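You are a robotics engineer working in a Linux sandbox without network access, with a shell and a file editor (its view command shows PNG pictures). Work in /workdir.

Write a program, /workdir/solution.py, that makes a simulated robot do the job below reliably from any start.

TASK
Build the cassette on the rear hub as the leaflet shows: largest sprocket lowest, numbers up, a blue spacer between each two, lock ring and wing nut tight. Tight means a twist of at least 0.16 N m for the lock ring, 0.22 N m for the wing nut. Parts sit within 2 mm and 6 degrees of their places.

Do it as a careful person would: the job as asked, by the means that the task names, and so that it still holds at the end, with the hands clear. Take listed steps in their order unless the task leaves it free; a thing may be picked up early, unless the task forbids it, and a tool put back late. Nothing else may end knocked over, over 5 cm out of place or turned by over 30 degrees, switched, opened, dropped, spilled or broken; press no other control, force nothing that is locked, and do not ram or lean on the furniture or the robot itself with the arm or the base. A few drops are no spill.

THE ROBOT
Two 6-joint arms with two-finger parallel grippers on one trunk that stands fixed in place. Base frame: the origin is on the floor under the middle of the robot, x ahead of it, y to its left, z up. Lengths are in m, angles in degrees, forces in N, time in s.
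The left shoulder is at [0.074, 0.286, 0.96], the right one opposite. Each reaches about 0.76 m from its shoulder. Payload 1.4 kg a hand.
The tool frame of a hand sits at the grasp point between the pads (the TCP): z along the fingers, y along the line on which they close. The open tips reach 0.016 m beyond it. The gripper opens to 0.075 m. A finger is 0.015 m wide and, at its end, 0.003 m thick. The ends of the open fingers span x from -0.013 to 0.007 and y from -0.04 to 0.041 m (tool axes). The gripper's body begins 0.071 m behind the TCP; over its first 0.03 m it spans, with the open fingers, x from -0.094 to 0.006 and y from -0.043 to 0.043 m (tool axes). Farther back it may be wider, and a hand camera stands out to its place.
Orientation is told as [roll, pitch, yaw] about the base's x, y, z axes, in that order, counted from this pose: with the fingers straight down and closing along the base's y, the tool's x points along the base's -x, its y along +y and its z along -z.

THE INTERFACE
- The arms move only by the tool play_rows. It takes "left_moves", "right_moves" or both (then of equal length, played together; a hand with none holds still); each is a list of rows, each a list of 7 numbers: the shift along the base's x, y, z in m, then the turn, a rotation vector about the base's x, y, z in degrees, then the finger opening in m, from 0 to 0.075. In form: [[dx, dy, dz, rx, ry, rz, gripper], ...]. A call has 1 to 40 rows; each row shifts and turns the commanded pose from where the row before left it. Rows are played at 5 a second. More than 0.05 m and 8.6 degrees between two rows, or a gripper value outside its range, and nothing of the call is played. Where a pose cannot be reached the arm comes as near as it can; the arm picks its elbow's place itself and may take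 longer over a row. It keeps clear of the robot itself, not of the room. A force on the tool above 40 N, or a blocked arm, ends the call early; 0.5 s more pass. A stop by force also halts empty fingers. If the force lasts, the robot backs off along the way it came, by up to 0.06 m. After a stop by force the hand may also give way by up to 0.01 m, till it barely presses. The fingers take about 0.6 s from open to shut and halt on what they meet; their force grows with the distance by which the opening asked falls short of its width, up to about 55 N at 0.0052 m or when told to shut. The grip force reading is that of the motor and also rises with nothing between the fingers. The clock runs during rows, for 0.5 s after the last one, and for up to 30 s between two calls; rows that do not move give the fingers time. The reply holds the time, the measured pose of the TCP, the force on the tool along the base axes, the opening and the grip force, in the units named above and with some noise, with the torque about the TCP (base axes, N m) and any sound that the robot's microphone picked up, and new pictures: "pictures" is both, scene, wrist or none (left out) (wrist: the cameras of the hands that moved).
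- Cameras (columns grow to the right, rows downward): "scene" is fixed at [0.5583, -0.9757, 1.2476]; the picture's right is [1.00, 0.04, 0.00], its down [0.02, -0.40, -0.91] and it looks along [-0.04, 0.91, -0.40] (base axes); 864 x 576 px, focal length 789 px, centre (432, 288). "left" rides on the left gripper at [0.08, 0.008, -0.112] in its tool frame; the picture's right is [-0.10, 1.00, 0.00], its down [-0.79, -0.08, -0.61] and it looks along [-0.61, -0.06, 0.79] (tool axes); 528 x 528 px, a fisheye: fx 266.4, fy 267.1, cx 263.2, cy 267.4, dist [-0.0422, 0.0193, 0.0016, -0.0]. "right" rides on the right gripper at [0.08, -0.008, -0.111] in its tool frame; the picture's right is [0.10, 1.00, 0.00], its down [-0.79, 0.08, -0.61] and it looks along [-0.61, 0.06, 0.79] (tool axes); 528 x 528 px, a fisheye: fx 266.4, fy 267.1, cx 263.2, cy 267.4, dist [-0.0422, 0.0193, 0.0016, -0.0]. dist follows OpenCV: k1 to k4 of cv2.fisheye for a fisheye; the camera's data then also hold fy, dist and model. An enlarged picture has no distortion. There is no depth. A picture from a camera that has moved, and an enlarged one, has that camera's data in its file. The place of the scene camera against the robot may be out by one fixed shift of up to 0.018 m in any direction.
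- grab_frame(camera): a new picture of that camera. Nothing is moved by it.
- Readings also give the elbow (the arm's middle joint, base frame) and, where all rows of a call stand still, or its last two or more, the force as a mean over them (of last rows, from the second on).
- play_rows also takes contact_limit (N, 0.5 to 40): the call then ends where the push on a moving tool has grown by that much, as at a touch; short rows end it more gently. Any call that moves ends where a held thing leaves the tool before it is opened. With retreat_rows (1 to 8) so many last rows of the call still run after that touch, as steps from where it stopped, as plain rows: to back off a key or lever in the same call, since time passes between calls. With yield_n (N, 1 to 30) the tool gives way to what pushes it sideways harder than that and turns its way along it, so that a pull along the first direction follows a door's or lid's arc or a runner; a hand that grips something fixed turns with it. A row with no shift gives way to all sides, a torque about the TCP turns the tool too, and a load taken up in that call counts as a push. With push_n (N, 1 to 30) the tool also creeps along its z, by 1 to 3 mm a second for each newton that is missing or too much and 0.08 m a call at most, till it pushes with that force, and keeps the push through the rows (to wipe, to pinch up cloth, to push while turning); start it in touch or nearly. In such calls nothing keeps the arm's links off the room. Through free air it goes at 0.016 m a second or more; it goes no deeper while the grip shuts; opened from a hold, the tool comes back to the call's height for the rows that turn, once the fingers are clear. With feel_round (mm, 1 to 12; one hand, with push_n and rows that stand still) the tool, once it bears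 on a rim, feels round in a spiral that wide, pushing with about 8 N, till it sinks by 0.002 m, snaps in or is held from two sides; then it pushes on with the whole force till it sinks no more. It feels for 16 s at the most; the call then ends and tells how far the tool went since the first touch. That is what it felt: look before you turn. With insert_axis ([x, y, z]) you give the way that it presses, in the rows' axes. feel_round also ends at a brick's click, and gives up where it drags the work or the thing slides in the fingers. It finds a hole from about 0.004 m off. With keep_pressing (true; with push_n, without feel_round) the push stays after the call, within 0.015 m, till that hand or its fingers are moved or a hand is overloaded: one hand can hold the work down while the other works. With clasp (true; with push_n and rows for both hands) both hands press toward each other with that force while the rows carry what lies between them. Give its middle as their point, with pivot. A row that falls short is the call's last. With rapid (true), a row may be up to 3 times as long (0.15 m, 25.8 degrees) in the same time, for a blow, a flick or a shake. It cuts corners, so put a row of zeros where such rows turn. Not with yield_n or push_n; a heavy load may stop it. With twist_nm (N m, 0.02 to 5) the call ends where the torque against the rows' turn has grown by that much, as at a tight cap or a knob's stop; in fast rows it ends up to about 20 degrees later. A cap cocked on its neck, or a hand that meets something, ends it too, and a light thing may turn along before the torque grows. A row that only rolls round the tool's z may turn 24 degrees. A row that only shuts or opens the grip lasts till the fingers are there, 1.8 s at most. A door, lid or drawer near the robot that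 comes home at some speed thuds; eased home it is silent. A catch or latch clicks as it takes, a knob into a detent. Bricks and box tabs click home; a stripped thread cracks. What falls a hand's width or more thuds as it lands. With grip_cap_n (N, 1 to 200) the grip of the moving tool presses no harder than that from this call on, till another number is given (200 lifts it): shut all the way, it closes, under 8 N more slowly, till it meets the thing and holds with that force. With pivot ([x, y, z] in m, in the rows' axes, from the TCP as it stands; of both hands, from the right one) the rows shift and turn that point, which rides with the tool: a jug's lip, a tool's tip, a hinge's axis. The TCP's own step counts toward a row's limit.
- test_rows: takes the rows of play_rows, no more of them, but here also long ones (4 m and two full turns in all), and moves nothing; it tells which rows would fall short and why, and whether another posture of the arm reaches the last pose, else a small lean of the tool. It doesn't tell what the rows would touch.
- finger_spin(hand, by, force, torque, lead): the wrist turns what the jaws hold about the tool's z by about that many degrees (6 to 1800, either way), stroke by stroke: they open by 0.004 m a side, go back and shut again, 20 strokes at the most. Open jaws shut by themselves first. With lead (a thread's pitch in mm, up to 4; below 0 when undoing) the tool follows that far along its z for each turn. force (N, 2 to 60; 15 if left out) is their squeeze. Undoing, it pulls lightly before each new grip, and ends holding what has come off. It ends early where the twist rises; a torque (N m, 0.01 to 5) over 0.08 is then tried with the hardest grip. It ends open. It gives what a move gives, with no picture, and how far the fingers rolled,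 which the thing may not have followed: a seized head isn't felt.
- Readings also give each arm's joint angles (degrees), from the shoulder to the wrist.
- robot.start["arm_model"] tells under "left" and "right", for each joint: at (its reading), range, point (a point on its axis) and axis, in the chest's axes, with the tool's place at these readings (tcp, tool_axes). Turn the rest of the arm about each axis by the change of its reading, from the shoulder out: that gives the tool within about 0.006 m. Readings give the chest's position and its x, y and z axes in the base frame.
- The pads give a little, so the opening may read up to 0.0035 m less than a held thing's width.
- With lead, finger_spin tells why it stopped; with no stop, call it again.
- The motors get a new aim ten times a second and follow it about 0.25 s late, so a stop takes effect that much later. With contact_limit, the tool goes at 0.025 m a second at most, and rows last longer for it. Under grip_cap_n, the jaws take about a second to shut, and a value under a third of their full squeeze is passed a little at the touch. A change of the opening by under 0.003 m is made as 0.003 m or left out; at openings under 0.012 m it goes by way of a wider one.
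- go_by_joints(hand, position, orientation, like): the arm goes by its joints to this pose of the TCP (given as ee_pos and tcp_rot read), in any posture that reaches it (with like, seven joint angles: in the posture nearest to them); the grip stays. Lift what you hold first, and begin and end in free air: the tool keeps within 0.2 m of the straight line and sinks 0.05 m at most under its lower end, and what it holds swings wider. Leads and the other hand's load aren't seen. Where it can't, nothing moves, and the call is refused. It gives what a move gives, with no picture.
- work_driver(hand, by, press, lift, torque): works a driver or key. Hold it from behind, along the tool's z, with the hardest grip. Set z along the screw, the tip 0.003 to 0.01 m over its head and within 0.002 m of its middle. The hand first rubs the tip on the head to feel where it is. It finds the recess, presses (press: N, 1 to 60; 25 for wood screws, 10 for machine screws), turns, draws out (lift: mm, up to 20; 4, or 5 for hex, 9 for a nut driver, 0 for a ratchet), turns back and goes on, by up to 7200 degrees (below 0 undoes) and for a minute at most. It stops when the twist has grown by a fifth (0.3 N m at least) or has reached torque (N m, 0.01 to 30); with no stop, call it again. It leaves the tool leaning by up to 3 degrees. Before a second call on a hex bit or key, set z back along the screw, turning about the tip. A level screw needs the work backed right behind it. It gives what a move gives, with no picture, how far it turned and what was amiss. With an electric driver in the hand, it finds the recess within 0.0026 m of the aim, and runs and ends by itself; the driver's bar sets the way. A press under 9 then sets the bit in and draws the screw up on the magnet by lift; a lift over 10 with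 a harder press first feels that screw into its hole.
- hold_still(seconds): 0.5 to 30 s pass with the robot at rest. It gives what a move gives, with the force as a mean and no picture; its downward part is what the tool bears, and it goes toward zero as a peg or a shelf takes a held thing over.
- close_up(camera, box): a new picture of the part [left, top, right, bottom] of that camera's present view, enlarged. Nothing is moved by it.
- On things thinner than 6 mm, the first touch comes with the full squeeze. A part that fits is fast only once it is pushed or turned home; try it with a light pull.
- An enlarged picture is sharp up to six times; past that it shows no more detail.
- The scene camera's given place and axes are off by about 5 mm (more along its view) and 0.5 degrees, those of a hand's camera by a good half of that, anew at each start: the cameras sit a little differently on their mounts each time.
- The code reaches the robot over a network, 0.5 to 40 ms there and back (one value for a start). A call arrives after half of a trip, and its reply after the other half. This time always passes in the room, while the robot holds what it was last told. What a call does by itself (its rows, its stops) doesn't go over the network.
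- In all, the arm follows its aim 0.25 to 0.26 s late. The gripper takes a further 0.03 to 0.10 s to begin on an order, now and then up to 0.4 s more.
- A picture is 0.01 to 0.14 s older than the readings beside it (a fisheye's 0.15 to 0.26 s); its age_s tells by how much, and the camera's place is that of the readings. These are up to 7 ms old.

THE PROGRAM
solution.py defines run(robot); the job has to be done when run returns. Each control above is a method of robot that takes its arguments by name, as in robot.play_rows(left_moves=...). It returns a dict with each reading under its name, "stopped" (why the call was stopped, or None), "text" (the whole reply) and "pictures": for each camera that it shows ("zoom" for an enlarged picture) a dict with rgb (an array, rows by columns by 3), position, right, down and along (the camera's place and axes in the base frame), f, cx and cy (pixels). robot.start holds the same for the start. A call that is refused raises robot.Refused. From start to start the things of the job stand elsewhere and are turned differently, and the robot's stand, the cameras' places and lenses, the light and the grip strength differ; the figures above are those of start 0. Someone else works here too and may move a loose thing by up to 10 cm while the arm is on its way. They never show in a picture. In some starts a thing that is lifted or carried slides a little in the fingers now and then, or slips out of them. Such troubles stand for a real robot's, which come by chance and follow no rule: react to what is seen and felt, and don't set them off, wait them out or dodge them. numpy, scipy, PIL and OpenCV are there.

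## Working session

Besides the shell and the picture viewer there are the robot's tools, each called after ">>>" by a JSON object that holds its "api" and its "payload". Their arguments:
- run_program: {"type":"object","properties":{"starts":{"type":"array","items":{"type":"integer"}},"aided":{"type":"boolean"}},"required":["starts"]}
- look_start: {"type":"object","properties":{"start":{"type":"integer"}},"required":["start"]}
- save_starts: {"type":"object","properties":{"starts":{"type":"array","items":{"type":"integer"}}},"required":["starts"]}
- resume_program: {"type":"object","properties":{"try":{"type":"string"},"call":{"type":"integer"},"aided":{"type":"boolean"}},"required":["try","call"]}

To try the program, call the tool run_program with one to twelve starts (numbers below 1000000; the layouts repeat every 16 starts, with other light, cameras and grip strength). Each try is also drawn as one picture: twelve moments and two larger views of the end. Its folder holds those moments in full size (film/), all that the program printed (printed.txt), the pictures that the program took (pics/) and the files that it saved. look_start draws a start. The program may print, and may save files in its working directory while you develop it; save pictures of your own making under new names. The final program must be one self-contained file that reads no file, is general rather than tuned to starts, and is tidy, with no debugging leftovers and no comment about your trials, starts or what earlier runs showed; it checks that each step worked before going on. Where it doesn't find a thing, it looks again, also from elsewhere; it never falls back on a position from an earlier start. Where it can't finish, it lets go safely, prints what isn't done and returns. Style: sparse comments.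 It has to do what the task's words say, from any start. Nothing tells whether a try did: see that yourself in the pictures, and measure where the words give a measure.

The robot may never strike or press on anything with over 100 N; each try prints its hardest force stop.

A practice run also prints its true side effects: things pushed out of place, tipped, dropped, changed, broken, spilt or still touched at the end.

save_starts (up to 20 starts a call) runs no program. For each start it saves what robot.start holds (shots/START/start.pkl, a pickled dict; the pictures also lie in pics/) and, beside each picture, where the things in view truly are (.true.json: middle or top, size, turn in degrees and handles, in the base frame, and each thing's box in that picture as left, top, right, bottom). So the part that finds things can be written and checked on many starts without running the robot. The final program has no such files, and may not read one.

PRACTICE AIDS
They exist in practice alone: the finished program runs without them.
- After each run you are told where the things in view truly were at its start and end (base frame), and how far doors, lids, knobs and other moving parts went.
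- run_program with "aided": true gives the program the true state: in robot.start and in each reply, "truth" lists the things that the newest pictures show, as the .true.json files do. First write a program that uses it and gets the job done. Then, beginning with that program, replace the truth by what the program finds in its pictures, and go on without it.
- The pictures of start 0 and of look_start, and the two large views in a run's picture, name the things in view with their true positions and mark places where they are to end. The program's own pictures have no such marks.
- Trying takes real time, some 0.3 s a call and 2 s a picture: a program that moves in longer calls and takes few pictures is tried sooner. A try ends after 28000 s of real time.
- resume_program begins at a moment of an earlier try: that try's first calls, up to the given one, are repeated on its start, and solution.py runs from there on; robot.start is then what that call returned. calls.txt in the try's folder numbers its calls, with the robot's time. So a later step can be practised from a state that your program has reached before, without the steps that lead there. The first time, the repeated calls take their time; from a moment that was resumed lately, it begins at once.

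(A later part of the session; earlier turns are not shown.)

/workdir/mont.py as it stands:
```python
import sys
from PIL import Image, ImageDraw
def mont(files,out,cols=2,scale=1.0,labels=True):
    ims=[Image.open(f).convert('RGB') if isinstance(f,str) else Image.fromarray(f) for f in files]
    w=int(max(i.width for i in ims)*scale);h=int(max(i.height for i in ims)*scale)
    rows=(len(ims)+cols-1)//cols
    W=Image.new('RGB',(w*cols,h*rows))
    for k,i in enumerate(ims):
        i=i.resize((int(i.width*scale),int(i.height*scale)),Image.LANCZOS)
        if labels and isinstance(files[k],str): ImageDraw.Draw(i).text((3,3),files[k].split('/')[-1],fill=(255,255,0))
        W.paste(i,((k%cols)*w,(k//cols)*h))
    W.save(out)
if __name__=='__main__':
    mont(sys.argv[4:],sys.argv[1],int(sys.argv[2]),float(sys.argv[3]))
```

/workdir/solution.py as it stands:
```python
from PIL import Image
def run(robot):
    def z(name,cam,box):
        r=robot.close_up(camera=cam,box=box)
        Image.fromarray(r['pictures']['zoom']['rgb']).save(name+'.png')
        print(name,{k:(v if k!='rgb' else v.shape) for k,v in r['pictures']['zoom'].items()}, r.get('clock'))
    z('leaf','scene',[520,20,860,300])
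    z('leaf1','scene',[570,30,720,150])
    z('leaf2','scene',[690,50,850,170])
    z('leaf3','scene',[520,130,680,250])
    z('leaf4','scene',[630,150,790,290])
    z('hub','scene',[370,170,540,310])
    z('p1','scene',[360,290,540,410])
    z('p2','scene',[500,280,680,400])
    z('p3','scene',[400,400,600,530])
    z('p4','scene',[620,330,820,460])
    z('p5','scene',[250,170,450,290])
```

View /workdir/pics/a.png

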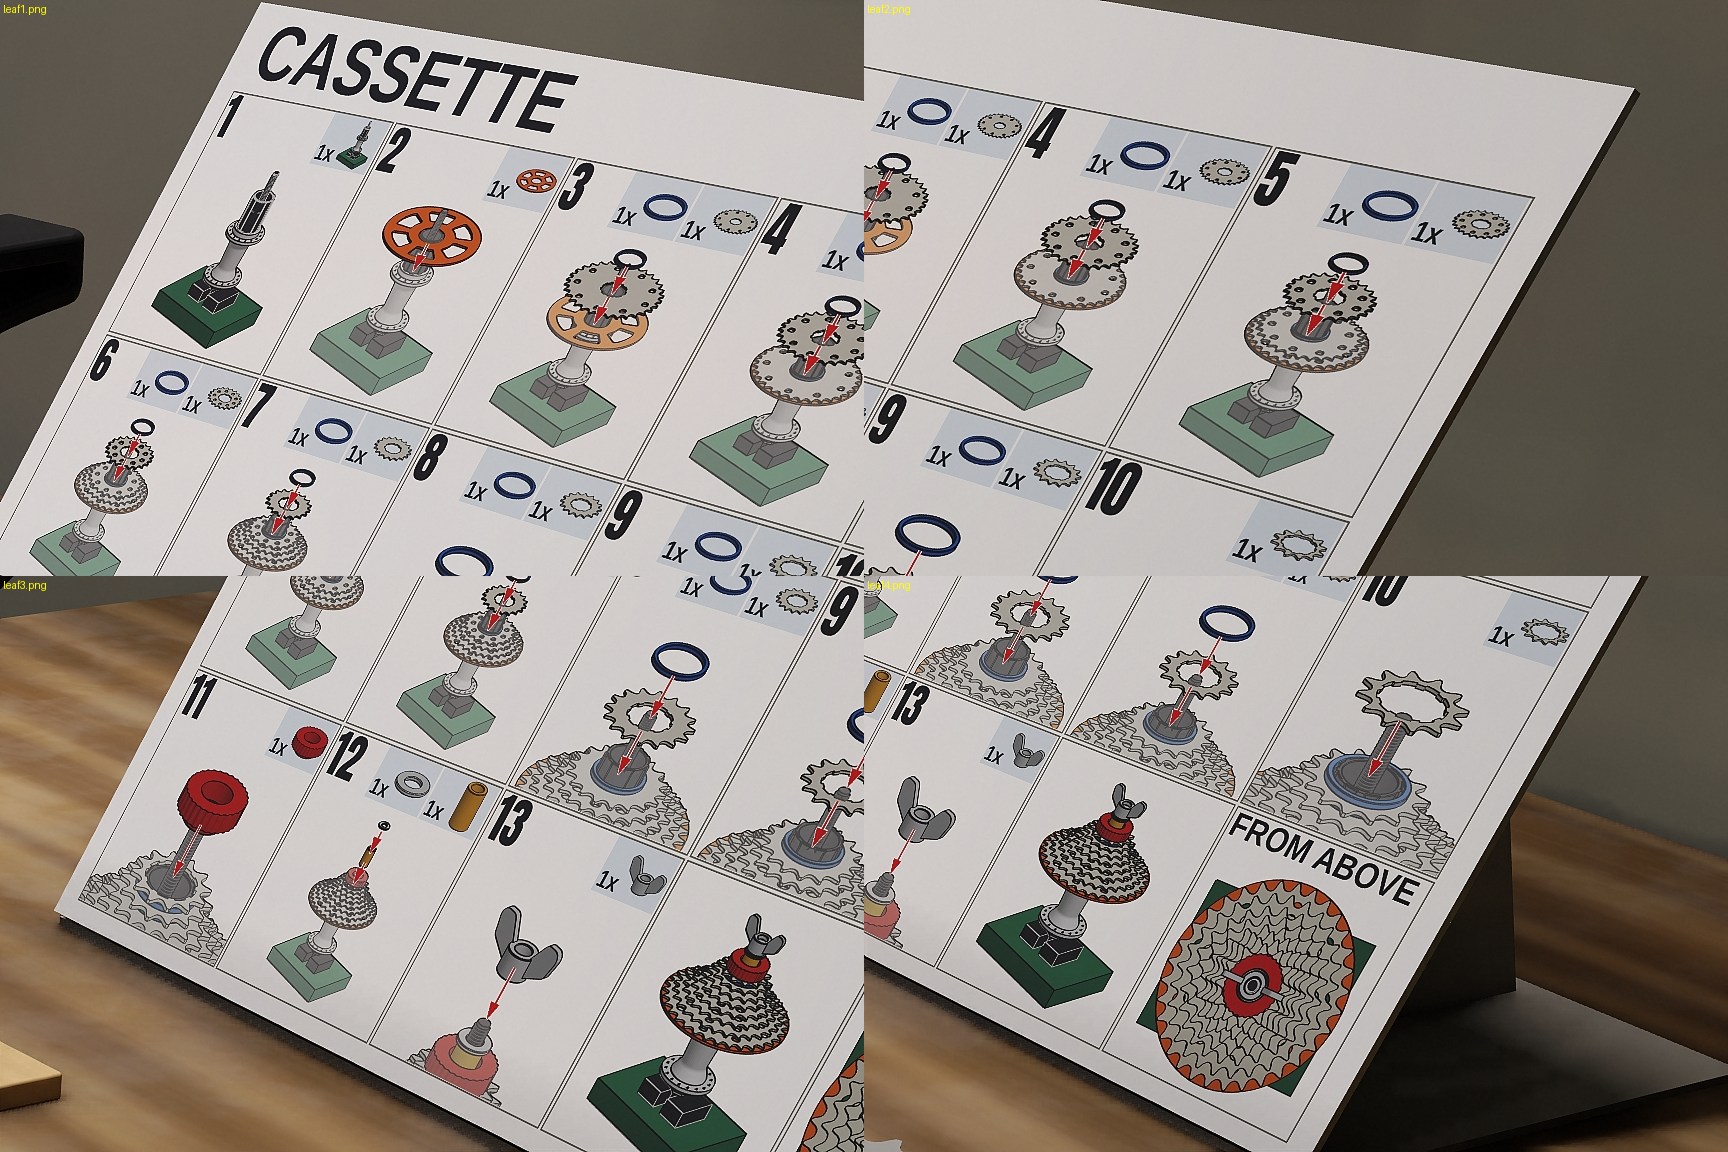

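View /workdir/pics/b.png

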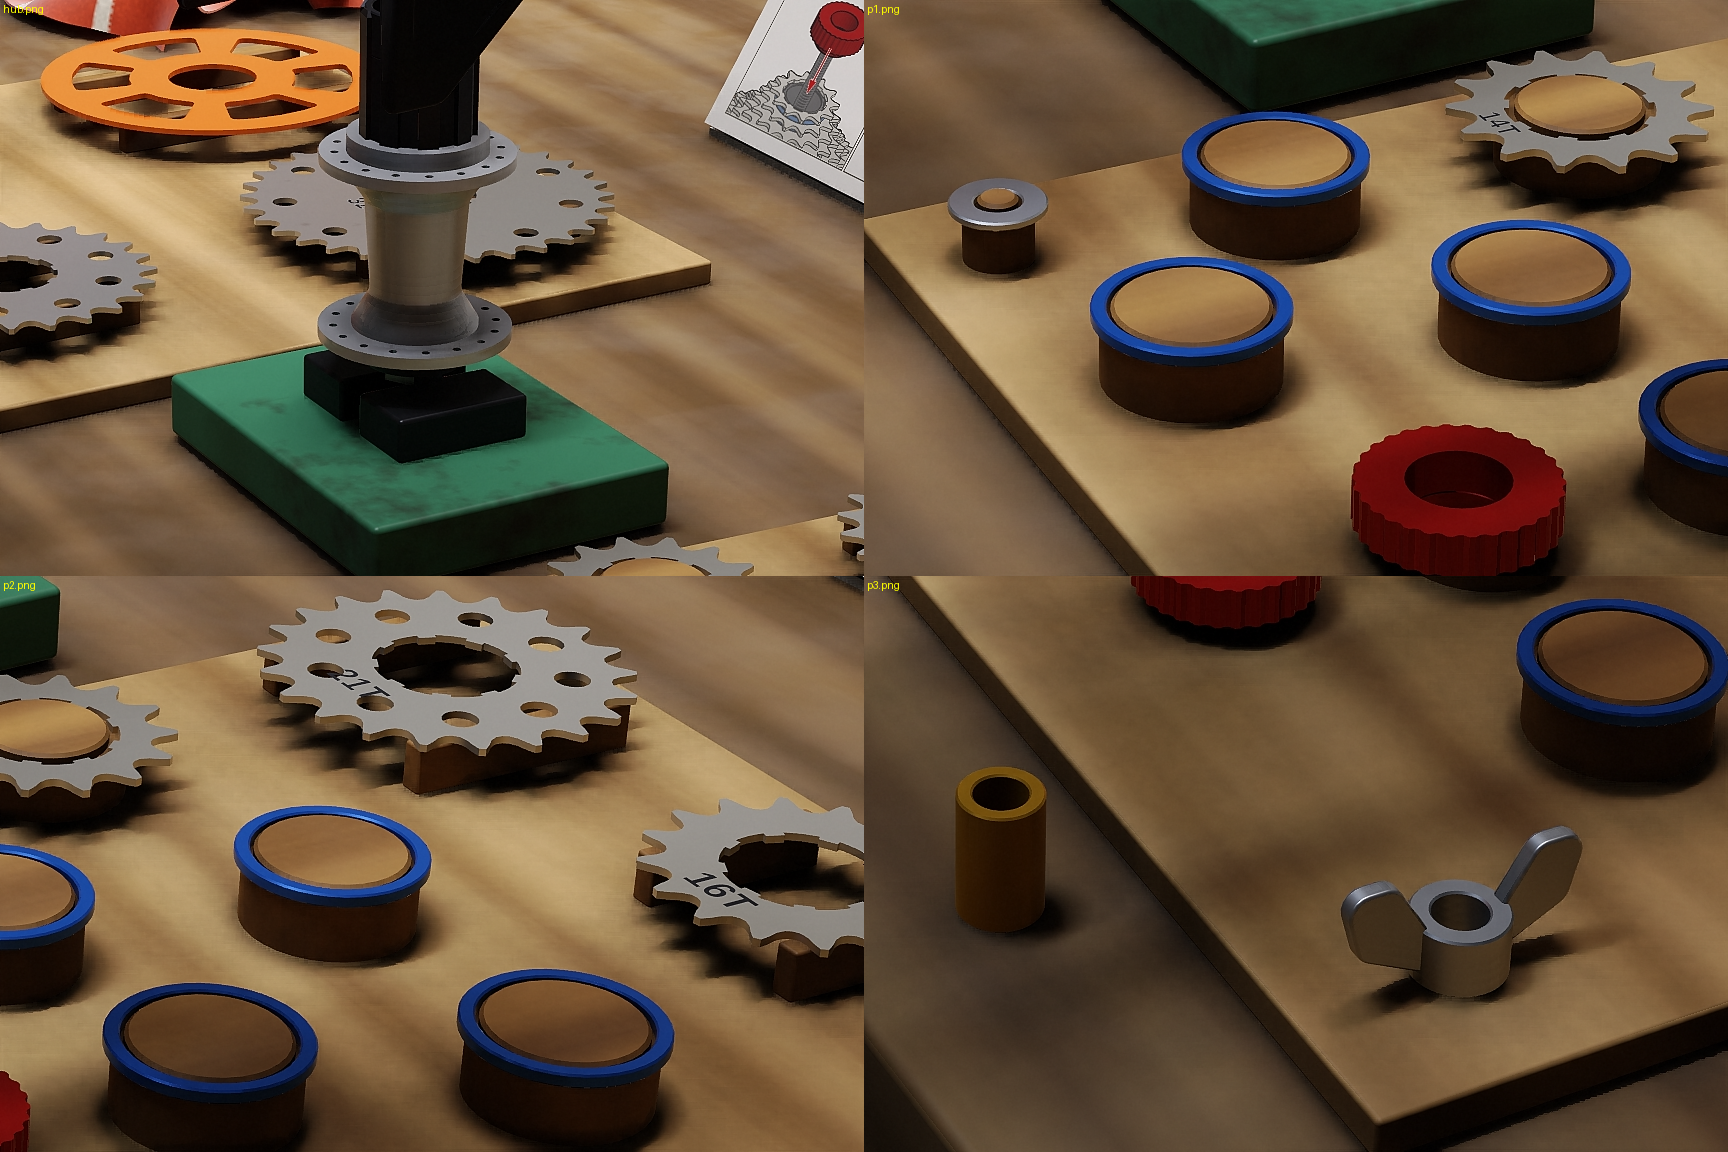

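```bash
cd /workdir
cat > lib0.py <<'E'
import numpy as np, pickle
from PIL import Image
from scipy.spatial.transform import Rotation as Rot
R0=np.diag([-1.,1,-1])
def rpy(r,p,y): return Rot.from_euler('xyz',[r,p,y],degrees=True).as_matrix()@R0
def to_rpy(R): return Rot.from_matrix(R@R0).as_euler('xyz',degrees=True)
class B:
    def __init__(s,robot):
        s.r=robot; s.last=robot.start; s.g={h:robot.start[h+'_width'] for h in('left','right')}; s.n=0
    def pose(s,h): return np.array(s.last[h+'_ee_pos']),rpy(*s.last[h+'_tcp_rot'])
    def show(s,h,tag=''):
        r=s.last
        print(tag,'t',r['clock'],h,r[h+'_ee_pos'],r[h+'_tcp_rot'],'F',r[h+'_wrist_force'],'T',r[h+'_wrist_torque'],'w',r[h+'_width'],r[h+'_gripper_force'],'q',r[h+'_joint angles'],r['stopped'])
    def rows(s,h,rows,**k):
        s.last=s.r.play_rows(**{h+'_moves':[[float(x) for x in r] for r in rows]},**k); s.g[h]=rows[-1][6]; return s.last
    def rel(s,h,d,rv=(0,0,0),g=None,v=0.03,w=6,still=0,**k):
        d=np.array(d,float);rv=np.array(rv,float)
        n=int(max(1,np.ceil(np.linalg.norm(d)/v),np.ceil(np.linalg.norm(rv)/w)))
        g=s.g[h] if g is None else g
        return s.rows(h,[list(d/n)+list(rv/n)+[g]]*n+[[0]*6+[g]]*still,**k)
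    def go(s,h,p,R=None,**k):
        p0,Rc=s.pose(h)
        rv=(0,0,0) if R is None else Rot.from_matrix(R@Rc.T).as_rotvec(degrees=True)
        return s.rel(h,np.array(p)-p0,rv,**k)
    def save(s,name,pic):
        Image.fromarray(pic['rgb']).save(name+'.png'); pickle.dump({k:v for k,v in pic.items() if k!='rgb'}|{'read':{k:v for k,v in s.last.items() if k not in('pictures','text')}},open(name+'.pkl','wb'))
    def grab(s,name,cam):
        p=s.r.grab_frame(camera=cam)['pictures'][cam]; s.save(name,p); return p
    def zoom(s,name,cam,box):
        p=s.r.close_up(camera=cam,box=[int(round(b)) for b in box])['pictures']['zoom']; s.save(name,p); return p
    def zoom_at(s,name,cam,pic,P,half):
        u=proj(pic,P); 
        if cam=='scene': return s.zoom(name,cam,[u[0]-half*1.5,u[1]-half,u[0]+half*1.5,u[1]+half])
        return s.zoom(name,cam,[u[0]-half,u[1]-half,u[0]+half,u[1]+half])
def proj(c,P):
    d=np.asarray(P,float)-c['position']; x=d@c['right'];y=d@c['down'];z=d@c['along']
    if c.get('model')=='fisheye':
        r=np.hypot(x,y); t=np.arctan2(r,z); k=c['dist']; td=t*(1+k[0]*t**2+k[1]*t**4+k[2]*t**6+k[3]*t**8)
        return np.stack([c['cx']+c['f']*td*x/(r+1e-12),c['cy']+c['fy']*td*y/(r+1e-12)],-1)
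    return np.stack([c['cx']+c['f']*x/z,c['cy']+c['f']*y/z],-1)
E
cat lib0.py > solution.py; cat >> solution.py <<'E'
def run(robot):
    b=B(robot); h='left'
    b.show('left');b.show('right')
    sc=robot.start['pictures']['scene']
    hub=np.array([0.49,0.2,0.918])
    for i in range(3):
        b.rel(h,[0,0,0],still=2); b.show(h,'still')
    b.go(h,[0.45,0.2,1.0],rpy(0,0,0)); b.show(h)
    print(b.last['text'])
    b.go(h,hub+[0.08,0,0.03],rpy(0,0,0)) if False else None
    b.go(h,hub+[0.08,0,0.08],rpy(0,0,0)); b.show(h)
    b.go(h,hub+[0.08,0,0.0],rpy(0,0,0)); b.show(h)
    for i in range(3):
        b.rel(h,[0,0,0],still=2); b.show(h,'still')
    p=b.grab('hubtop','left')
    z=b.zoom_at('hubtopz','left',p,hub-[0,0,0.03],44); print({k:v for k,v in z.items() if k!='rgb'}, z['rgb'].shape)
    b.zoom_at('hubside','scene',sc,hub-[0,0,0.04],48)
    b.zoom_at('fing','scene',sc,hub+[0.1,0,0.03],80)
    b.go(h,hub+[0.08,0,0.08],rpy(0,0,0)); b.show(h)
    for n,P in (('s32',[0.587, 0.373, 0.762]),('guard',[0.584, 0.533, 0.762]),('s24',[0.421, 0.37, 0.762])):
        P=np.array(P)
        b.go(h,P+[0.05,0,0.2],rpy(0,0,0));b.show(h)
        b.go(h,P+[0.05,0,0.05],rpy(0,0,0),still=2);b.show(h)
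        p=b.grab(n,'left')
        b.zoom_at(n+'z','left',p,P,50)
        b.rel(h,[0,0,0.1])
E
```

```text
(no output)
```

>>> {"api": "run_program", "payload": {"starts": [2]}}

```text
start 2: the program crashed; ended at 0 s after 1 calls; force stops 0; side effects: none; picture: runs/003_start2/film.png
truly, at the start (base frame, m): rear hub middle [0.49, 0.2, 0.829], turned -90.0 degrees; spoke guard middle [0.584, 0.533, 0.762], turned -89.0 degrees; thirty-two tooth sprocket middle [0.587, 0.373, 0.762], turned -89.0 degrees; spacer middle [0.485, -0.011, 0.764], turned -90.0 degrees; twenty-eight tooth sprocket middle [0.425, 0.536, 0.762], turned -89.0 degrees; spacer middle [0.485, -0.091, 0.764], turned -90.0 degrees; twenty-four tooth sprocket middle [0.421, 0.37, 0.762], turned -89.0 degrees; spacer middle [0.385, 0.074, 0.764], turned -90.0 degrees; twenty-one tooth sprocket middle [0.568, 0.063, 0.762], turned -90.0 degrees; spacer middle [0.41, 0.004, 0.764], turned -90.0 degrees; eighteen tooth sprocket middle [0.572, -0.167, 0.762], turned -90.0 degrees; spacer middle [0.418, -0.066, 0.764], turned -90.0 degrees; sixteen tooth sprocket middle [0.575, -0.055, 0.762], turned -90.0 degrees; spacer middle [0.405, -0.136, 0.764], turned -90.0 degrees; fourteen tooth sprocket middle [0.462, 0.073, 0.762], turned -90.0 degrees; spacer middle [0.338, 0.019, 0.764], turned -90.0 degrees
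truly, at the end (base frame, m): rear hub middle [0.49, 0.2, 0.829], turned -90.0 degrees; spoke guard middle [0.584, 0.533, 0.762], turned -89.0 degrees; thirty-two tooth sprocket middle [0.587, 0.373, 0.762], turned -89.0 degrees; spacer middle [0.485, -0.011, 0.764], turned -90.0 degrees; twenty-eight tooth sprocket middle [0.425, 0.536, 0.762], turned -89.0 degrees; spacer middle [0.485, -0.091, 0.764], turned -90.0 degrees; twenty-four tooth sprocket middle [0.421, 0.37, 0.762], turned -89.0 degrees; spacer middle [0.385, 0.074, 0.764], turned -90.0 degrees; twenty-one tooth sprocket middle [0.568, 0.063, 0.762], turned -90.0 degrees; spacer middle [0.41, 0.004, 0.764], turned -90.0 degrees; eighteen tooth sprocket middle [0.572, -0.167, 0.762], turned -90.0 degrees; spacer middle [0.418, -0.066, 0.764], turned -90.0 degrees; sixteen tooth sprocket middle [0.575, -0.055, 0.762], turned -90.0 degrees; spacer middle [0.405, -0.136, 0.764], turned -90.0 degrees; fourteen tooth sprocket middle [0.462, 0.073, 0.762], turned -90.0 degrees; spacer middle [0.338, 0.019, 0.764], turned -90.0 degrees
 t 0.0 left [0.3255, 0.2177, 0.9834] [-0.1, 1.3, 0.0] F [0.2, 0.1, 0.2] T [-0.01, 0.04, -0.03] w 0.0751 0.0 q [14.7, 11.6, 0.0, 91.2, 78.4, 89.6, 14.6] None
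 t 0.0 right [0.2624, -0.0775, 0.9839] [0.0, -0.1, 0.1] F [0.2, 0.4, -0.1] T [0.0, -0.02, 0.04] w 0.0751 0.1 q [42.1, 13.1, 0.0, 89.1, 77.8, 90.1, 42.0] None
Traceback (most recent call last):
  File "solution.py", line 47, in run
    b.rel(h,[0,0,0],still=2); b.show(h,'still')
    ~~~~~^^^^^^^^^^^^^^^^^^^
  File "solution.py", line 20, in rel
    return s.rows(h,[list(d/n)+list(rv/n)+[g]]*n+[[0]*6+[g]]*still,**k)
           ~~~~~~^^^^^^^^^^^^^^^^^^^^^^^^^^^^^^^^^^^^^^^^^^^^^^^^^^^^^^
  File "solution.py", line 15, in rows
    s.last=s.r.play_rows(**{h+'_moves':[[float(x) for x in r] for r in rows]},**k); s.g[h]=rows[-1][6]; return s.last
           ~~~~~~~~~~~~~^^^^^^^^^^^^^^^^^^^^^^^^^^^^^^^^^^^^^^^^^^^^^^^^^^^^^^^^^^
Refused: 0.0751 is not a number from 0 to 0.075
```

```bash
cd /workdir; sed -i "s/s.g={h:robot.start\[h+'_width'\] for/s.g={h:min(0.075,robot.start[h+'_width']) for/" lib0.py solution.py
```

```text
(no output)
```

>>> {"api": "run_program", "payload": {"starts": [2], "aided": true}}

```text
start 2: the program ran to its end; ended at 22 s after 29 calls; force stops 0; side effects: none; picture: runs/004_start2/film.png
truly, at the start (base frame, m): rear hub middle [0.49, 0.2, 0.829], turned -90.0 degrees; spoke guard middle [0.584, 0.533, 0.762], turned -89.0 degrees; thirty-two tooth sprocket middle [0.587, 0.373, 0.762], turned -89.0 degrees; spacer middle [0.485, -0.011, 0.764], turned -90.0 degrees; twenty-eight tooth sprocket middle [0.425, 0.536, 0.762], turned -89.0 degrees; spacer middle [0.485, -0.091, 0.764], turned -90.0 degrees; twenty-four tooth sprocket middle [0.421, 0.37, 0.762], turned -89.0 degrees; spacer middle [0.385, 0.074, 0.764], turned -90.0 degrees; twenty-one tooth sprocket middle [0.568, 0.063, 0.762], turned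 -90.0 degrees; spacer middle [0.41, 0.004, 0.764], turned -90.0 degrees; eighteen tooth sprocket middle [0.572, -0.167, 0.762], turned -90.0 degrees; spacer middle [0.418, -0.066, 0.764], turned -90.0 degrees; sixteen tooth sprocket middle [0.575, -0.055, 0.762], turned -90.0 degrees; spacer middle [0.405, -0.136, 0.764], turned -90.0 degrees; fourteen tooth sprocket middle [0.462, 0.073, 0.762], turned -90.0 degrees; spacer middle [0.338, 0.019, 0.764], turned -90.0 degrees
truly, at the end (base frame, m): rear hub middle [0.49, 0.2, 0.829], turned -90.0 degrees; spoke guard middle [0.584, 0.533, 0.762], turned -89.0 degrees; thirty-two tooth sprocket middle [0.587, 0.373, 0.762], turned -89.0 degrees; spacer middle [0.485, -0.011, 0.764], turned -90.0 degrees; twenty-eight tooth sprocket middle [0.425, 0.536, 0.762], turned -89.0 degrees; spacer middle [0.485, -0.091, 0.764], turned -90.0 degrees; twenty-four tooth sprocket middle [0.421, 0.37, 0.762], turned -89.0 degrees; spacer middle [0.385, 0.074, 0.764], turned -90.0 degrees; twenty-one tooth sprocket middle [0.568, 0.063, 0.762], turned -90.0 degrees; spacer middle [0.41, 0.004, 0.764], turned -90.0 degrees; eighteen tooth sprocket middle [0.572, -0.167, 0.762], turned -90.0 degrees; spacer middle [0.418, -0.066, 0.764], turned -90.0 degrees; sixteen tooth sprocket middle [0.575, -0.055, 0.762], turned -90.0 degrees; spacer middle [0.405, -0.136, 0.764], turned -90.0 degrees; fourteen tooth sprocket middle [0.462, 0.073, 0.762], turned -90.0 degrees; spacer middle [0.338, 0.019, 0.764], turned -90.0 degrees
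t_torque: [-0.01, -0.01, 0.04]
right_width: 0.0751
right_gripper_force: 0.1
right_joint angles: [42.1, 13.1, 0.0, 89.1, 77.8, 90.1, 42.0]
right_elbow: [0.1189, -0.2471, 1.2172]
left joints allow a turn about the tool's z of: [130.0, -100.0]
chest position: [0.0001, -0.0, 0.96]
chest axes: [[1.0, 0.0, 0.0], [0.0, 1.0, 0.0], [0.0, 0.0, 1.0]]
 t 5.4 left [0.4148, 0.2036, 0.9925] [-0.3, 0.0, 0.2] F [-3.4, 0.4, -2.2] T [0.0, -0.01, 0.02] w 0.0751 0.1 q [13.5, 32.7, 0.0, 59.4, 87.8, 89.8, 13.6] None
 t 6.1 left [0.4297, 0.203, 0.9837] [-0.2, -0.4, 0.3] F [4.6, -2.2, 2.2] T [0.01, 0.06, 0.04] w 0.0751 0.0 q [13.1, 36.3, 0.0, 55.7, 87.6, 89.9, 13.4] None
still t 7.2 left [0.4297, 0.203, 0.9836] [-0.2, -0.3, 0.3] F [-1.4, -0.4, -0.5] T [0.03, 0.01, 0.02] w 0.0751 0.1 q [13.1, 36.3, 0.0, 55.7, 87.6, 89.9, 13.4] None
still t 8.3 left [0.4297, 0.203, 0.9836] [-0.2, -0.3, 0.3] F [-1.9, 0.2, -0.4] T [-0.03, 0.02, 0.02] w 0.0751 0.1 q [13.1, 36.3, 0.0, 55.7, 87.6, 89.9, 13.4] None
still t 9.4 left [0.4297, 0.203, 0.9836] [-0.2, -0.3, 0.3] F [-1.5, -0.1, -1.3] T [-0.03, 0.02, 0.01] w 0.0751 0.1 q [13.1, 36.3, 0.0, 55.7, 87.6, 89.9, 13.4] None
{'position': array([0.3474, 0.2112, 1.0939]), 'right': array([ 0.0923,  0.9958, -0.003 ]), 'down': array([ 0.7849, -0.0709,  0.6155]), 'along': array([ 0.6127, -0.0592, -0.7882]), 'f': 1552.8, 'cx': 246.5, 'cy': 357.4, 'age_s': 0.186} (528, 528, 3)
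 t 11.1 left [0.4335, 0.2024, 0.9836] [-0.3, -0.6, 0.3] F [-3.5, 0.3, -1.5] T [-0.02, 0.0, 0.03] w 0.0751 0.1 q [13.1, 37.2, 0.0, 54.2, 88.0, 89.9, 13.3] None
 t 11.8 left [0.4394, 0.2106, 0.9806] [-0.3, -0.6, -0.1] F [-3.9, 0.5, -1.7] T [0.02, -0.05, 0.06] w 0.0751 0.1 q [11.9, 38.4, 0.0, 52.9, 88.1, 89.9, 11.8] None
 t 13.1 left [0.4975, 0.2599, 0.9293] [0.0, -0.6, -0.1] F [2.8, 0.4, 0.2] T [-0.01, 0.02, 0.0] w 0.0751 0.1 q [4.8, 54.4, 0.0, 36.4, 88.5, 90.0, 4.7] None
 t 14.8 left [0.5007, 0.2689, 0.9284] [-0.1, -1.3, 0.2] F [-9.9, -0.7, -3.1] T [0.02, -0.02, 0.05] w 0.0751 0.0 q [3.7, 54.3, 0.0, 36.7, 87.7, 90.0, 3.8] None
 t 15.7 left [0.5111, 0.2933, 0.9201] [0.0, -1.7, 0.2] F [-3.4, -0.8, -1.6] T [0.04, -0.02, 0.01] w 0.0751 0.0 q [0.8, 57.7, 0.0, 32.1, 88.4, 90.0, 1.0] None
 t 18.1 left [0.4812, 0.3503, 0.9505] [0.2, -1.5, 0.2] F [3.4, 0.6, 1.0] T [0.04, -0.03, 0.01] w 0.0751 0.0 q [-6.2, 47.7, 0.0, 43.7, 87.1, 90.0, -6.0] None
 t 20.0 left [0.4699, 0.3706, 0.8173] [0.0, -0.3, 0.2] F [0.4, -0.9, 0.4] T [0.02, 0.03, 0.04] w 0.0751 0.1 q [-8.8, 48.6, 0.0, 72.9, 58.3, 90.0, -8.7] None
```

```bash
cd /workdir; R=runs/004_start2; head -40 $R/printed.txt; python3 mont.py pics/a.png 3 1 $R/hubtop.png $R/s24.png $R/s24z.png $R/hubside.png $R/fing.png $R/hubtopz.png
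```

```text
 t 0.0 left [0.3255, 0.2177, 0.9834] [-0.1, 1.3, 0.0] F [0.2, 0.1, 0.2] T [-0.01, 0.04, -0.03] w 0.0751 0.0 q [14.7, 11.6, 0.0, 91.2, 78.4, 89.6, 14.6] None
 t 0.0 right [0.2624, -0.0775, 0.9839] [0.0, -0.1, 0.1] F [0.2, 0.4, -0.1] T [0.0, -0.02, 0.04] w 0.0751 0.1 q [42.1, 13.1, 0.0, 89.1, 77.8, 90.1, 42.0] None
still t 1.1 left [0.3255, 0.2179, 0.9834] [-0.1, 1.3, 0.0] F [0.8, -0.1, 0.2] T [0.02, 0.02, -0.04] w 0.0751 0.0 q [14.6, 11.6, 0.0, 91.2, 78.4, 89.6, 14.6] None
still t 2.3 left [0.3255, 0.2179, 0.9834] [-0.1, 1.3, 0.0] F [0.6, 0.0, 0.2] T [0.0, 0.02, 0.02] w 0.0751 0.0 q [14.6, 11.6, 0.0, 91.2, 78.4, 89.6, 14.6] None
still t 3.4 left [0.3255, 0.2179, 0.9834] [-0.1, 1.3, 0.0] F [0.1, 1.3, 0.2] T [-0.04, 0.0, 0.03] w 0.0751 0.0 q [14.6, 11.6, 0.0, 91.2, 78.4, 89.6, 14.6] None
 t 4.7 left [0.4097, 0.204, 0.9942] [-0.3, 0.0, 0.1] F [-5.9, 0.5, -4.0] T [-0.01, -0.05, 0.02] w 0.0751 0.1 q [13.6, 31.5, 0.0, 61.0, 87.5, 89.7, 13.8] None
clock: 4.7
left_ee_pos: [0.4097, 0.204, 0.9942]
left_tcp_rot: [-0.3, 0.0, 0.1]
left_wrist_force: [-5.9, 0.5, -4.0]
left_wrist_torque: [-0.01, -0.05, 0.02]
left_width: 0.0751
left_gripper_force: 0.1
left_joint angles: [13.6, 31.5, 0.0, 61.0, 87.5, 89.7, 13.8]
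left_elbow: [0.2132, 0.2631, 1.1852]
left hand out of reach, approached as far as the arm can: row 4 (row 4: joint 4 at its end (1 is at the shoulder); short by 0.014 m and 0.0 degrees)
right_ee_pos: [0.2624, -0.0776, 0.9839]
right_tcp_rot: [0.0, -0.1, 0.1]
right_wrist_force: [0.0, 0.9, -0.5]
right_wrist_torque: [-0.01, -0.01, 0.04]
right_width: 0.0751
right_gripper_force: 0.1
right_joint angles: [42.1, 13.1, 0.0, 89.1, 77.8, 90.1, 42.0]
right_elbow: [0.1189, -0.2471, 1.2172]
left joints allow a turn about the tool's z of: [130.0, -100.0]
chest position: [0.0001, -0.0, 0.96]
chest axes: [[1.0, 0.0, 0.0], [0.0, 1.0, 0.0], [0.0, 0.0, 1.0]]
 t 5.4 left [0.4148, 0.2036, 0.9925] [-0.3, 0.0, 0.2] F [-3.4, 0.4, -2.2] T [0.0, -0.01, 0.02] w 0.0751 0.1 q [13.5, 32.7, 0.0, 59.4, 87.8, 89.8, 13.6] None
 t 6.1 left [0.4297, 0.203, 0.9837] [-0.2, -0.4, 0.3] F [4.6, -2.2, 2.2] T [0.01, 0.06, 0.04] w 0.0751 0.0 q [13.1, 36.3, 0.0, 55.7, 87.6, 89.9, 13.4] None
still t 7.2 left [0.4297, 0.203, 0.9836] [-0.2, -0.3, 0.3] F [-1.4, -0.4, -0.5] T [0.03, 0.01, 0.02] w 0.0751 0.1 q [13.1, 36.3, 0.0, 55.7, 87.6, 89.9, 13.4] None
still t 8.3 left [0.4297, 0.203, 0.9836] [-0.2, -0.3, 0.3] F [-1.9, 0.2, -0.4] T [-0.03, 0.02, 0.02] w 0.0751 0.1 q [13.1, 36.3, 0.0, 55.7, 87.6, 89.9, 13.4] None
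still t 9.4 left [0.4297, 0.203, 0.9836] [-0.2, -0.3, 0.3] F [-1.5, -0.1, -1.3] T [-0.03, 0.02, 0.01] w 0.0751 0.1 q [13.1, 36.3, 0.0, 55.7, 87.6, 89.9, 13.4] None
{'position': array([0.3474, 0.2112, 1.0939]), 'right': array([ 0.0923,  0.9958, -0.003 ]), 'down': array([ 0.7849, -0.0709,  0.6155]), 'along': array([ 0.6127, -0.0592, -0.7882]), 'f': 1552.8, 'cx': 246.5, 'cy': 357.4, 'age_s': 0.186} (528, 528, 3)
 t 11.1 left [0.4335, 0.2024, 0.9836] [-0.3, -0.6, 0.3] F [-3.5, 0.3, -1.5] T [-0.02, 0.0, 0.03] w 0.0751 0.1 q [13.1, 37.2, 0.0, 54.2, 88.0, 89.9, 13.3] None
 t 11.8 left [0.4394, 0.2106, 0.9806] [-0.3, -0.6, -0.1] F [-3.9, 0.5, -1.7] T [0.02, -0.05, 0.06] w 0.0751 0.1 q [11.9, 38.4, 0.0, 52.9, 88.1, 89.9, 11.8] None
 t 13.1 left [0.4975, 0.2599, 0.9293] [0.0, -0.6, -0.1] F [2.8, 0.4, 0.2] T [-0.01, 0.02, 0.0] w 0.0751 0.1 q [4.8, 54.4, 0.0, 36.4, 88.5, 90.0, 4.7] None
 t 14.8 left [0.5007, 0.2689, 0.9284] [-0.1, -1.3, 0.2] F [-9.9, -0.7, -3.1] T [0.02, -0.02, 0.05] w 0.0751 0.0 q [3.7, 54.3, 0.0, 36.7, 87.7, 90.0, 3.8] None
 t 15.7 left [0.5111, 0.2933, 0.9201] [0.0, -1.7, 0.2] F [-3.4, -0.8, -1.6] T [0.04, -0.02, 0.01] w 0.0751 0.0 q [0.8, 57.7, 0.0, 32.1, 88.4, 90.0, 1.0] None
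 t 18.1 left [0.4812, 0.3503, 0.9505] [0.2, -1.5, 0.2] F [3.4, 0.6, 1.0] T [0.04, -0.03, 0.01] w 0.0751 0.0 q [-6.2, 47.7, 0.0, 43.7, 87.1, 90.0, -6.0] None
 t 20.0 left [0.4699, 0.3706, 0.8173] [0.0, -0.3, 0.2] F [0.4, -0.9, 0.4] T [0.02, 0.03, 0.04] w 0.0751 0.1 q [-8.8, 48.6, 0.0, 72.9, 58.3, 90.0, -8.7] None
```

View /workdir/pics/a.png

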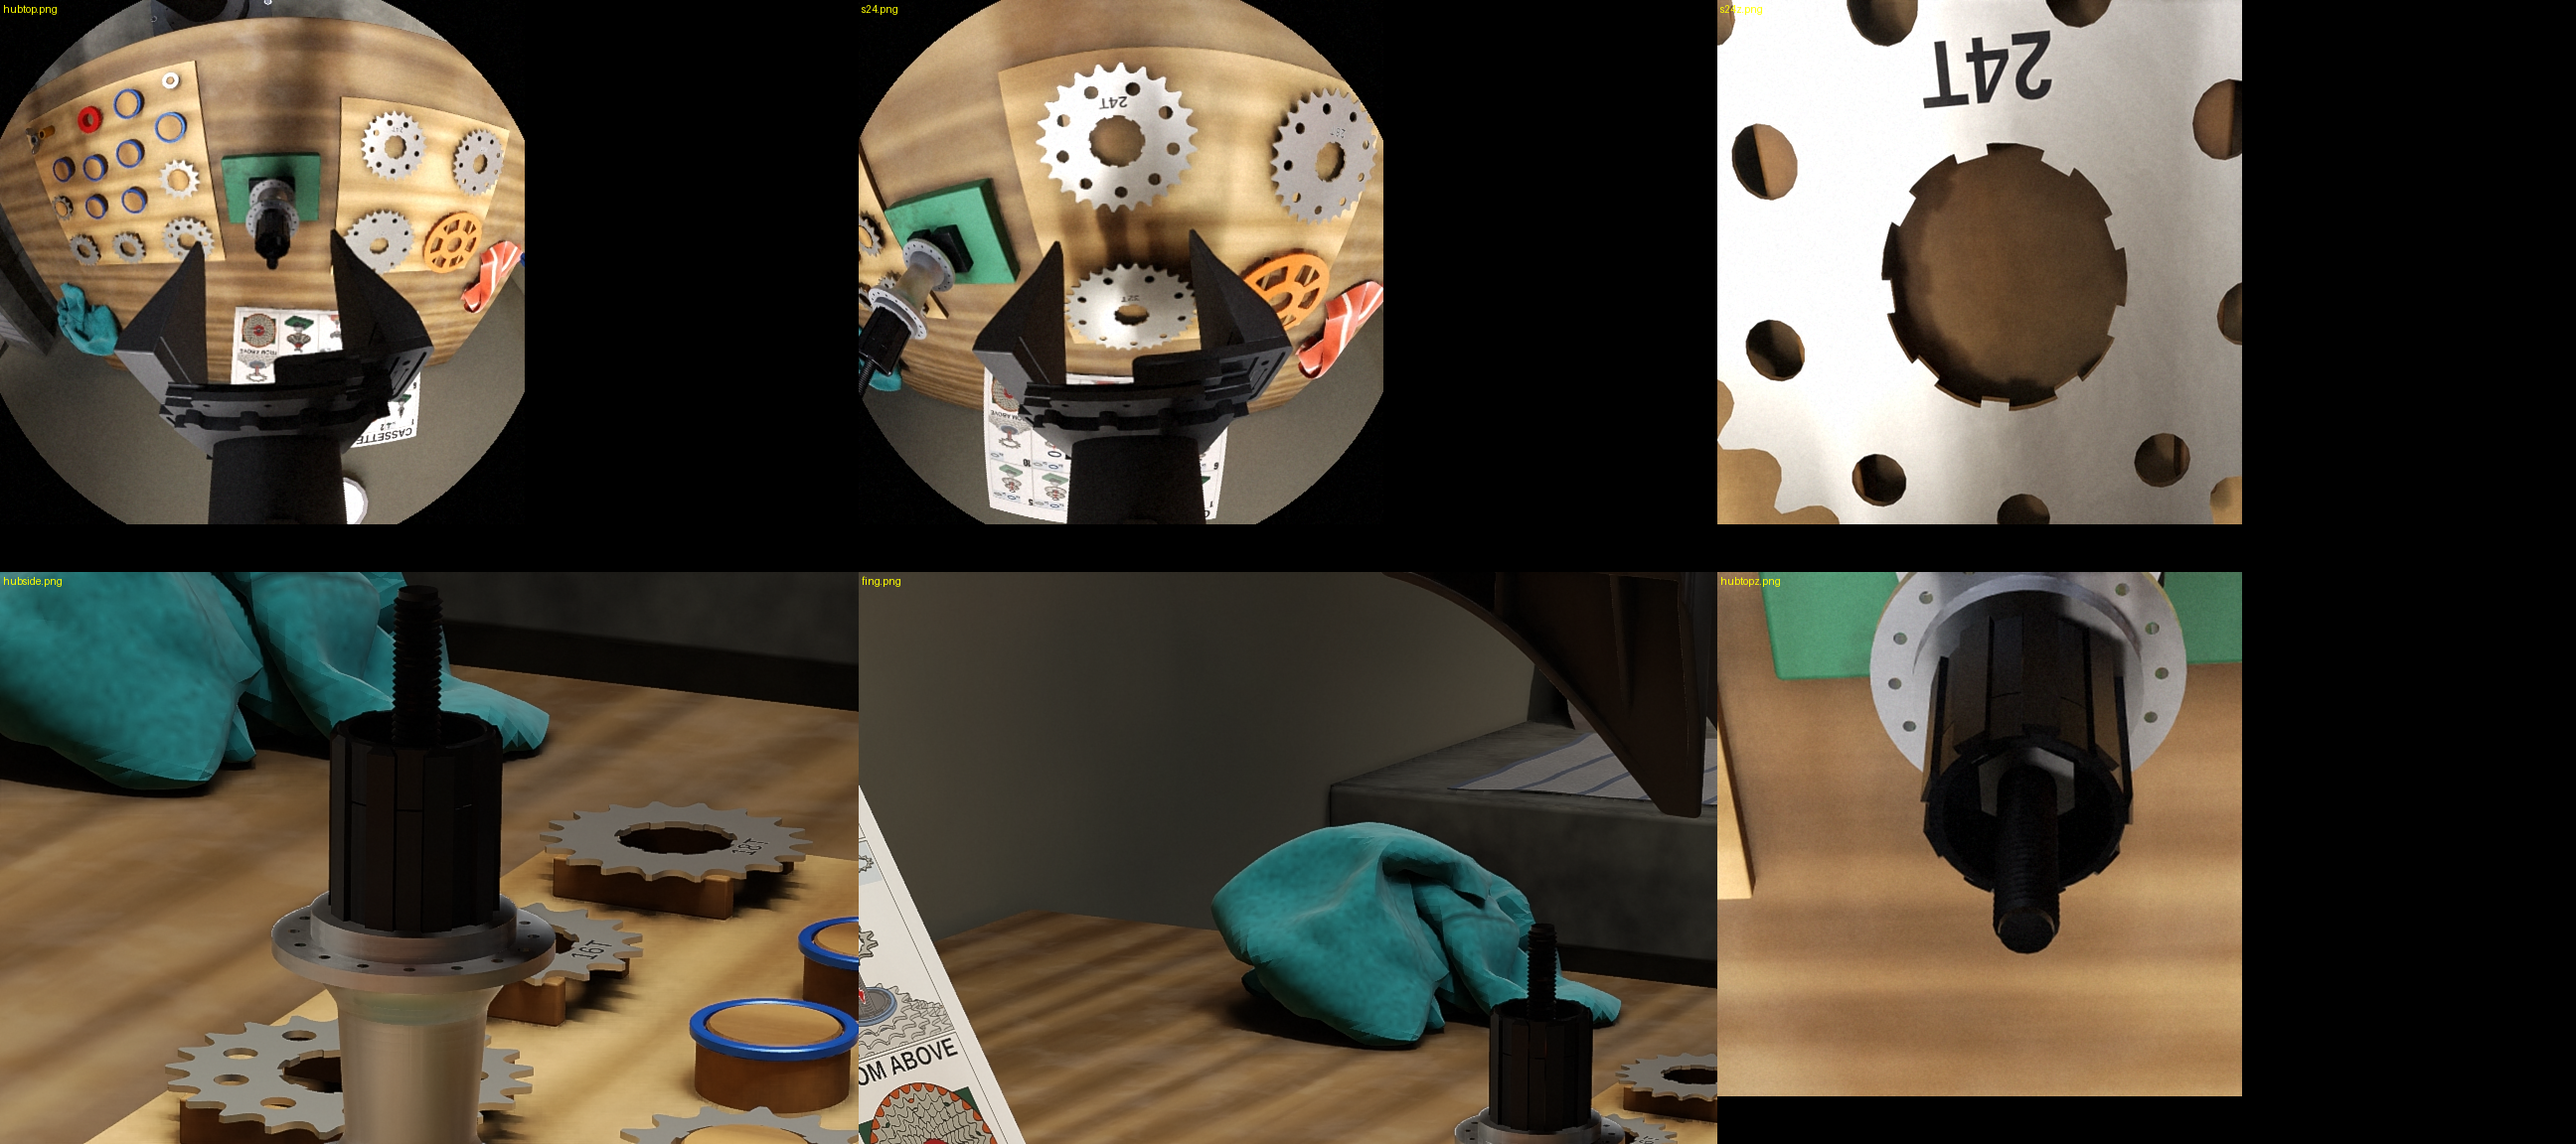

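```bash
cd /workdir; cat > kin.py <<'E'
import numpy as np, pickle, json
from scipy.spatial.transform import Rotation as Rot
from lib0 import rpy,to_rpy,R0
class Kin:
    def __init__(s,start,h):
        m=start['arm_model'][h]; idx=[0,1,3,4,5,6]
        s.at=np.array(m['at'])[idx]; s.rng=np.array(m['range'])[idx]
        C=np.array(start['chest axes']).T; c=np.array(start['chest position'])
        s.pt=np.array(m['point'])[idx]@C.T+c; s.ax=np.array(m['axis'])[idx]@C.T
        s.ax/=np.linalg.norm(s.ax,axis=1)[:,None]
        s.tcp=C@np.array(m['tcp'])+c; s.R=Rot.from_matrix(C@np.array(m['tool_axes']).T).as_matrix()
    def fk(s,q,full=False):
        R=np.eye(3);t=np.zeros(3);P=[];A=[]
        for i in range(6):
            P.append(R@s.pt[i]+t);A.append(R@s.ax[i])
            Ri=Rot.from_rotvec(s.ax[i]*np.radians(q[i]-s.at[i])).as_matrix()
            t=t+R@(s.pt[i]-Ri@s.pt[i]);R=R@Ri
        if full: return R@s.tcp+t,R@s.R,np.array(P),np.array(A)
        return R@s.tcp+t,R@s.R
    def ik(s,p,R,q0=None,margin=2):
        q=np.array(s.at if q0 is None else q0,float)
        for it in range(100):
            pc,Rc,P,A=s.fk(q,True)
            e=np.r_[p-pc,0.2*Rot.from_matrix(R@Rc.T).as_rotvec()]
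            if np.linalg.norm(e)<2e-5: break
            J=np.r_[np.cross(A,pc-P).T,0.2*A.T]
            dq=np.degrees(np.linalg.solve(J.T@J+1e-4*np.eye(6),J.T@e))
            dq*=min(1,15/np.abs(dq).max())
            q=np.clip(q+dq,s.rng[:,0]+margin,s.rng[:,1]-margin)
        return q,np.linalg.norm(e)
def truth(i):
    T={}
    for c in ['scene','left','right']:
        for t in json.load(open(f'shots/{i}/pics/000_{c}.true.json'))['things']:
            T[(t['name'],tuple(t['centre']))]=t
    return list(T.values())
def start(i): return pickle.load(open(f'shots/{i}/start.pkl','rb'))
E
python3 -c "
from kin import *
np.set_printoptions(precision=4,suppress=True,linewidth=150)
k=Kin(start(2),'left')
print(k.fk([13.1, 36.3, 55.7, 87.6, 89.9, 13.4])[0],k.fk([-8.8, 48.6, 72.9, 58.3, 90.0, -8.7])[0])
p,R,P,A=k.fk([0,0,90,0,90,0],True);print(p,R,P,A,sep='\n')
k=Kin(start(2),'right')
p,R,P,A=k.fk([0,0,90,0,90,0],True);print(p,R,P,A,sep='\n')
k=Kin(start(2),'left')
for z in (0.77,0.82,0.87,0.89,0.91,0.93,0.95,0.98):
  out=[]
  for th in (0,10,15,20,25,30,35,40,45,60,90):
    ok=[r for r in np.arange(0.1,0.85,0.01) if k.ik(np.array([0.06+r,0.3,z]),rpy(0,-th,0),[0,40,60,60,90,0])[1]<1e-3]
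    out.append('%d:%.2f-%.2f'%(th,ok[0],ok[-1]))
  print(z,*out)
"

```

```text
[0.4299 0.2031 0.9836] [0.4698 0.3701 0.8173]
[0.5653 0.2999 1.2399]
[[-0.0003  0.      1.    ]
 [-0.      1.     -0.    ]
 [-1.     -0.     -0.0003]]
[[0.0601 0.3    0.9191]
 [0.0801 0.3    0.96  ]
 [0.0801 0.3    1.224 ]
 [0.3251 0.2999 1.284 ]
 [0.3991 0.3    1.3234]
 [0.4345 0.3    1.2839]]
[[ 0.      0.     -1.    ]
 [ 0.      1.      0.    ]
 [ 0.      1.      0.    ]
 [ 0.      1.     -0.    ]
 [ 0.0002  0.      1.    ]
 [-1.     -0.      0.0003]]
[ 0.5655 -0.2999  1.24  ]
[[-0.0001 -0.      1.    ]
 [ 0.      1.      0.    ]
 [-1.      0.     -0.0001]]
[[ 0.0601 -0.3     0.9191]
 [ 0.0801 -0.3     0.96  ]
 [ 0.0801 -0.3     1.224 ]
 [ 0.3251 -0.2999  1.2841]
 [ 0.3991 -0.2999  1.3235]
 [ 0.4344 -0.3     1.2839]]
[[ 0.      0.      1.    ]
 [-0.      1.      0.    ]
 [-0.      1.      0.    ]
 [-0.      1.      0.    ]
 [-0.     -0.     -1.    ]
 [ 1.      0.     -0.0001]]
0.77 0:0.10-0.49 10:0.10-0.53 15:0.12-0.55 20:0.14-0.57 25:0.17-0.59 30:0.19-0.61 35:0.21-0.63 40:0.24-0.65 45:0.26-0.67 60:0.31-0.72 90:0.59-0.75
0.82 0:0.10-0.48 10:0.10-0.52 15:0.10-0.54 20:0.10-0.56 25:0.10-0.59 30:0.13-0.61 35:0.17-0.63 40:0.20-0.65 45:0.23-0.67 60:0.30-0.72 90:0.56-0.76
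0.87 0:0.10-0.46 10:0.10-0.51 15:0.10-0.53 20:0.10-0.55 25:0.10-0.57 30:0.10-0.60 35:0.10-0.62 40:0.11-0.64 45:0.13-0.66 60:0.27-0.71 90:0.52-0.77
0.89 0:0.10-0.45 10:0.10-0.50 15:0.10-0.52 20:0.10-0.54 25:0.10-0.57 30:0.10-0.59 35:0.10-0.61 40:0.10-0.63 45:0.13-0.65 60:0.24-0.71 90:0.50-0.77
0.91 0:0.10-0.44 10:0.10-0.49 15:0.10-0.52 20:0.10-0.54 25:0.10-0.56 30:0.10-0.58 35:0.10-0.61 40:0.10-0.63 45:0.11-0.65 60:0.18-0.71 90:0.46-0.77
0.93 0:0.10-0.42 10:0.10-0.48 15:0.10-0.51 20:0.10-0.53 25:0.10-0.55 30:0.10-0.57 35:0.10-0.60 40:0.10-0.62 45:0.10-0.64 60:0.17-0.70 90:0.41-0.77
0.95 0:0.10-0.41 10:0.10-0.47 15:0.10-0.49 20:0.10-0.52 25:0.10-0.54 30:0.10-0.57 35:0.10-0.59 40:0.10-0.61 45:0.10-0.64 60:0.16-0.70 90:0.35-0.77
0.98 0:0.10-0.37 10:0.10-0.45 15:0.10-0.48 20:0.10-0.50 25:0.10-0.53 30:0.10-0.55 35:0.10-0.57 40:0.10-0.60 45:0.10-0.62 60:0.14-0.69 90:0.33-0.77
```

```bash
cd /workdir; cat lib0.py > solution.py; cat >> solution.py <<'E'
def run(robot):
    b=B(robot); h='left'
    sc=robot.start['pictures']['scene']
    hub=np.array([0.39,0.15,0.918])
    Y=-25
    b.go(h,hub+[0.0,0,0.05],rpy(0,0,Y)); b.show(h)
    def steps(d,n):
        out=[]
        for i in range(n):
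            p0=b.pose(h)[0]; b.rel(h,d,still=1); out.append(np.round((b.pose(h)[0]-p0)*1000,1).tolist())
        print(d,out)
    for ax in range(3):
        for sg in (1,-1):
            d=np.zeros(3); d[ax]=sg*0.001; steps(d,7)
    for ax in range(3):
        for sg in (1,-1):
            d=np.zeros(3); d[ax]=sg*0.004; steps(d,3)
    b.go(h,hub+[0.08,0,0.05],rpy(0,0,0),still=1); b.show(h)
    p=b.grab('hubtop','left')
    z=b.zoom_at('hubtopz','left',p,hub-[0,0,0.03],44)
    b.go(h,hub+[0.0,0,0.03],rpy(0,0,Y)); b.show(h)
    b.go(h,hub+[0.0,0,-0.04],rpy(0,0,Y)); b.show(h)
    b.grab('g0','left')
    b.zoom_at('s0','scene',sc,hub-[0,0,0.07],70)
    b.rel(h,[0,0,0],g=0.0,still=4); b.show(h,'grip')
    b.zoom_at('s1','scene',sc,hub-[0,0,0.07],70)
    for i in range(4):
        b.rel(h,[0,0,0],[0,0,5],still=2); b.show(h,'tw+')
    b.zoom_at('s2','scene',sc,hub-[0,0,0.07],70)
    for i in range(8):
        b.rel(h,[0,0,0],[0,0,-5],still=2); b.show(h,'tw-')
    b.zoom_at('s3','scene',sc,hub-[0,0,0.07],70)
    for i in range(6):
        b.rel(h,[0,0,0.006],still=2); b.show(h,'lift')
    b.zoom_at('s4','scene',sc,hub-[0,0,0.07],70)
E
```

```text
(no output)
```

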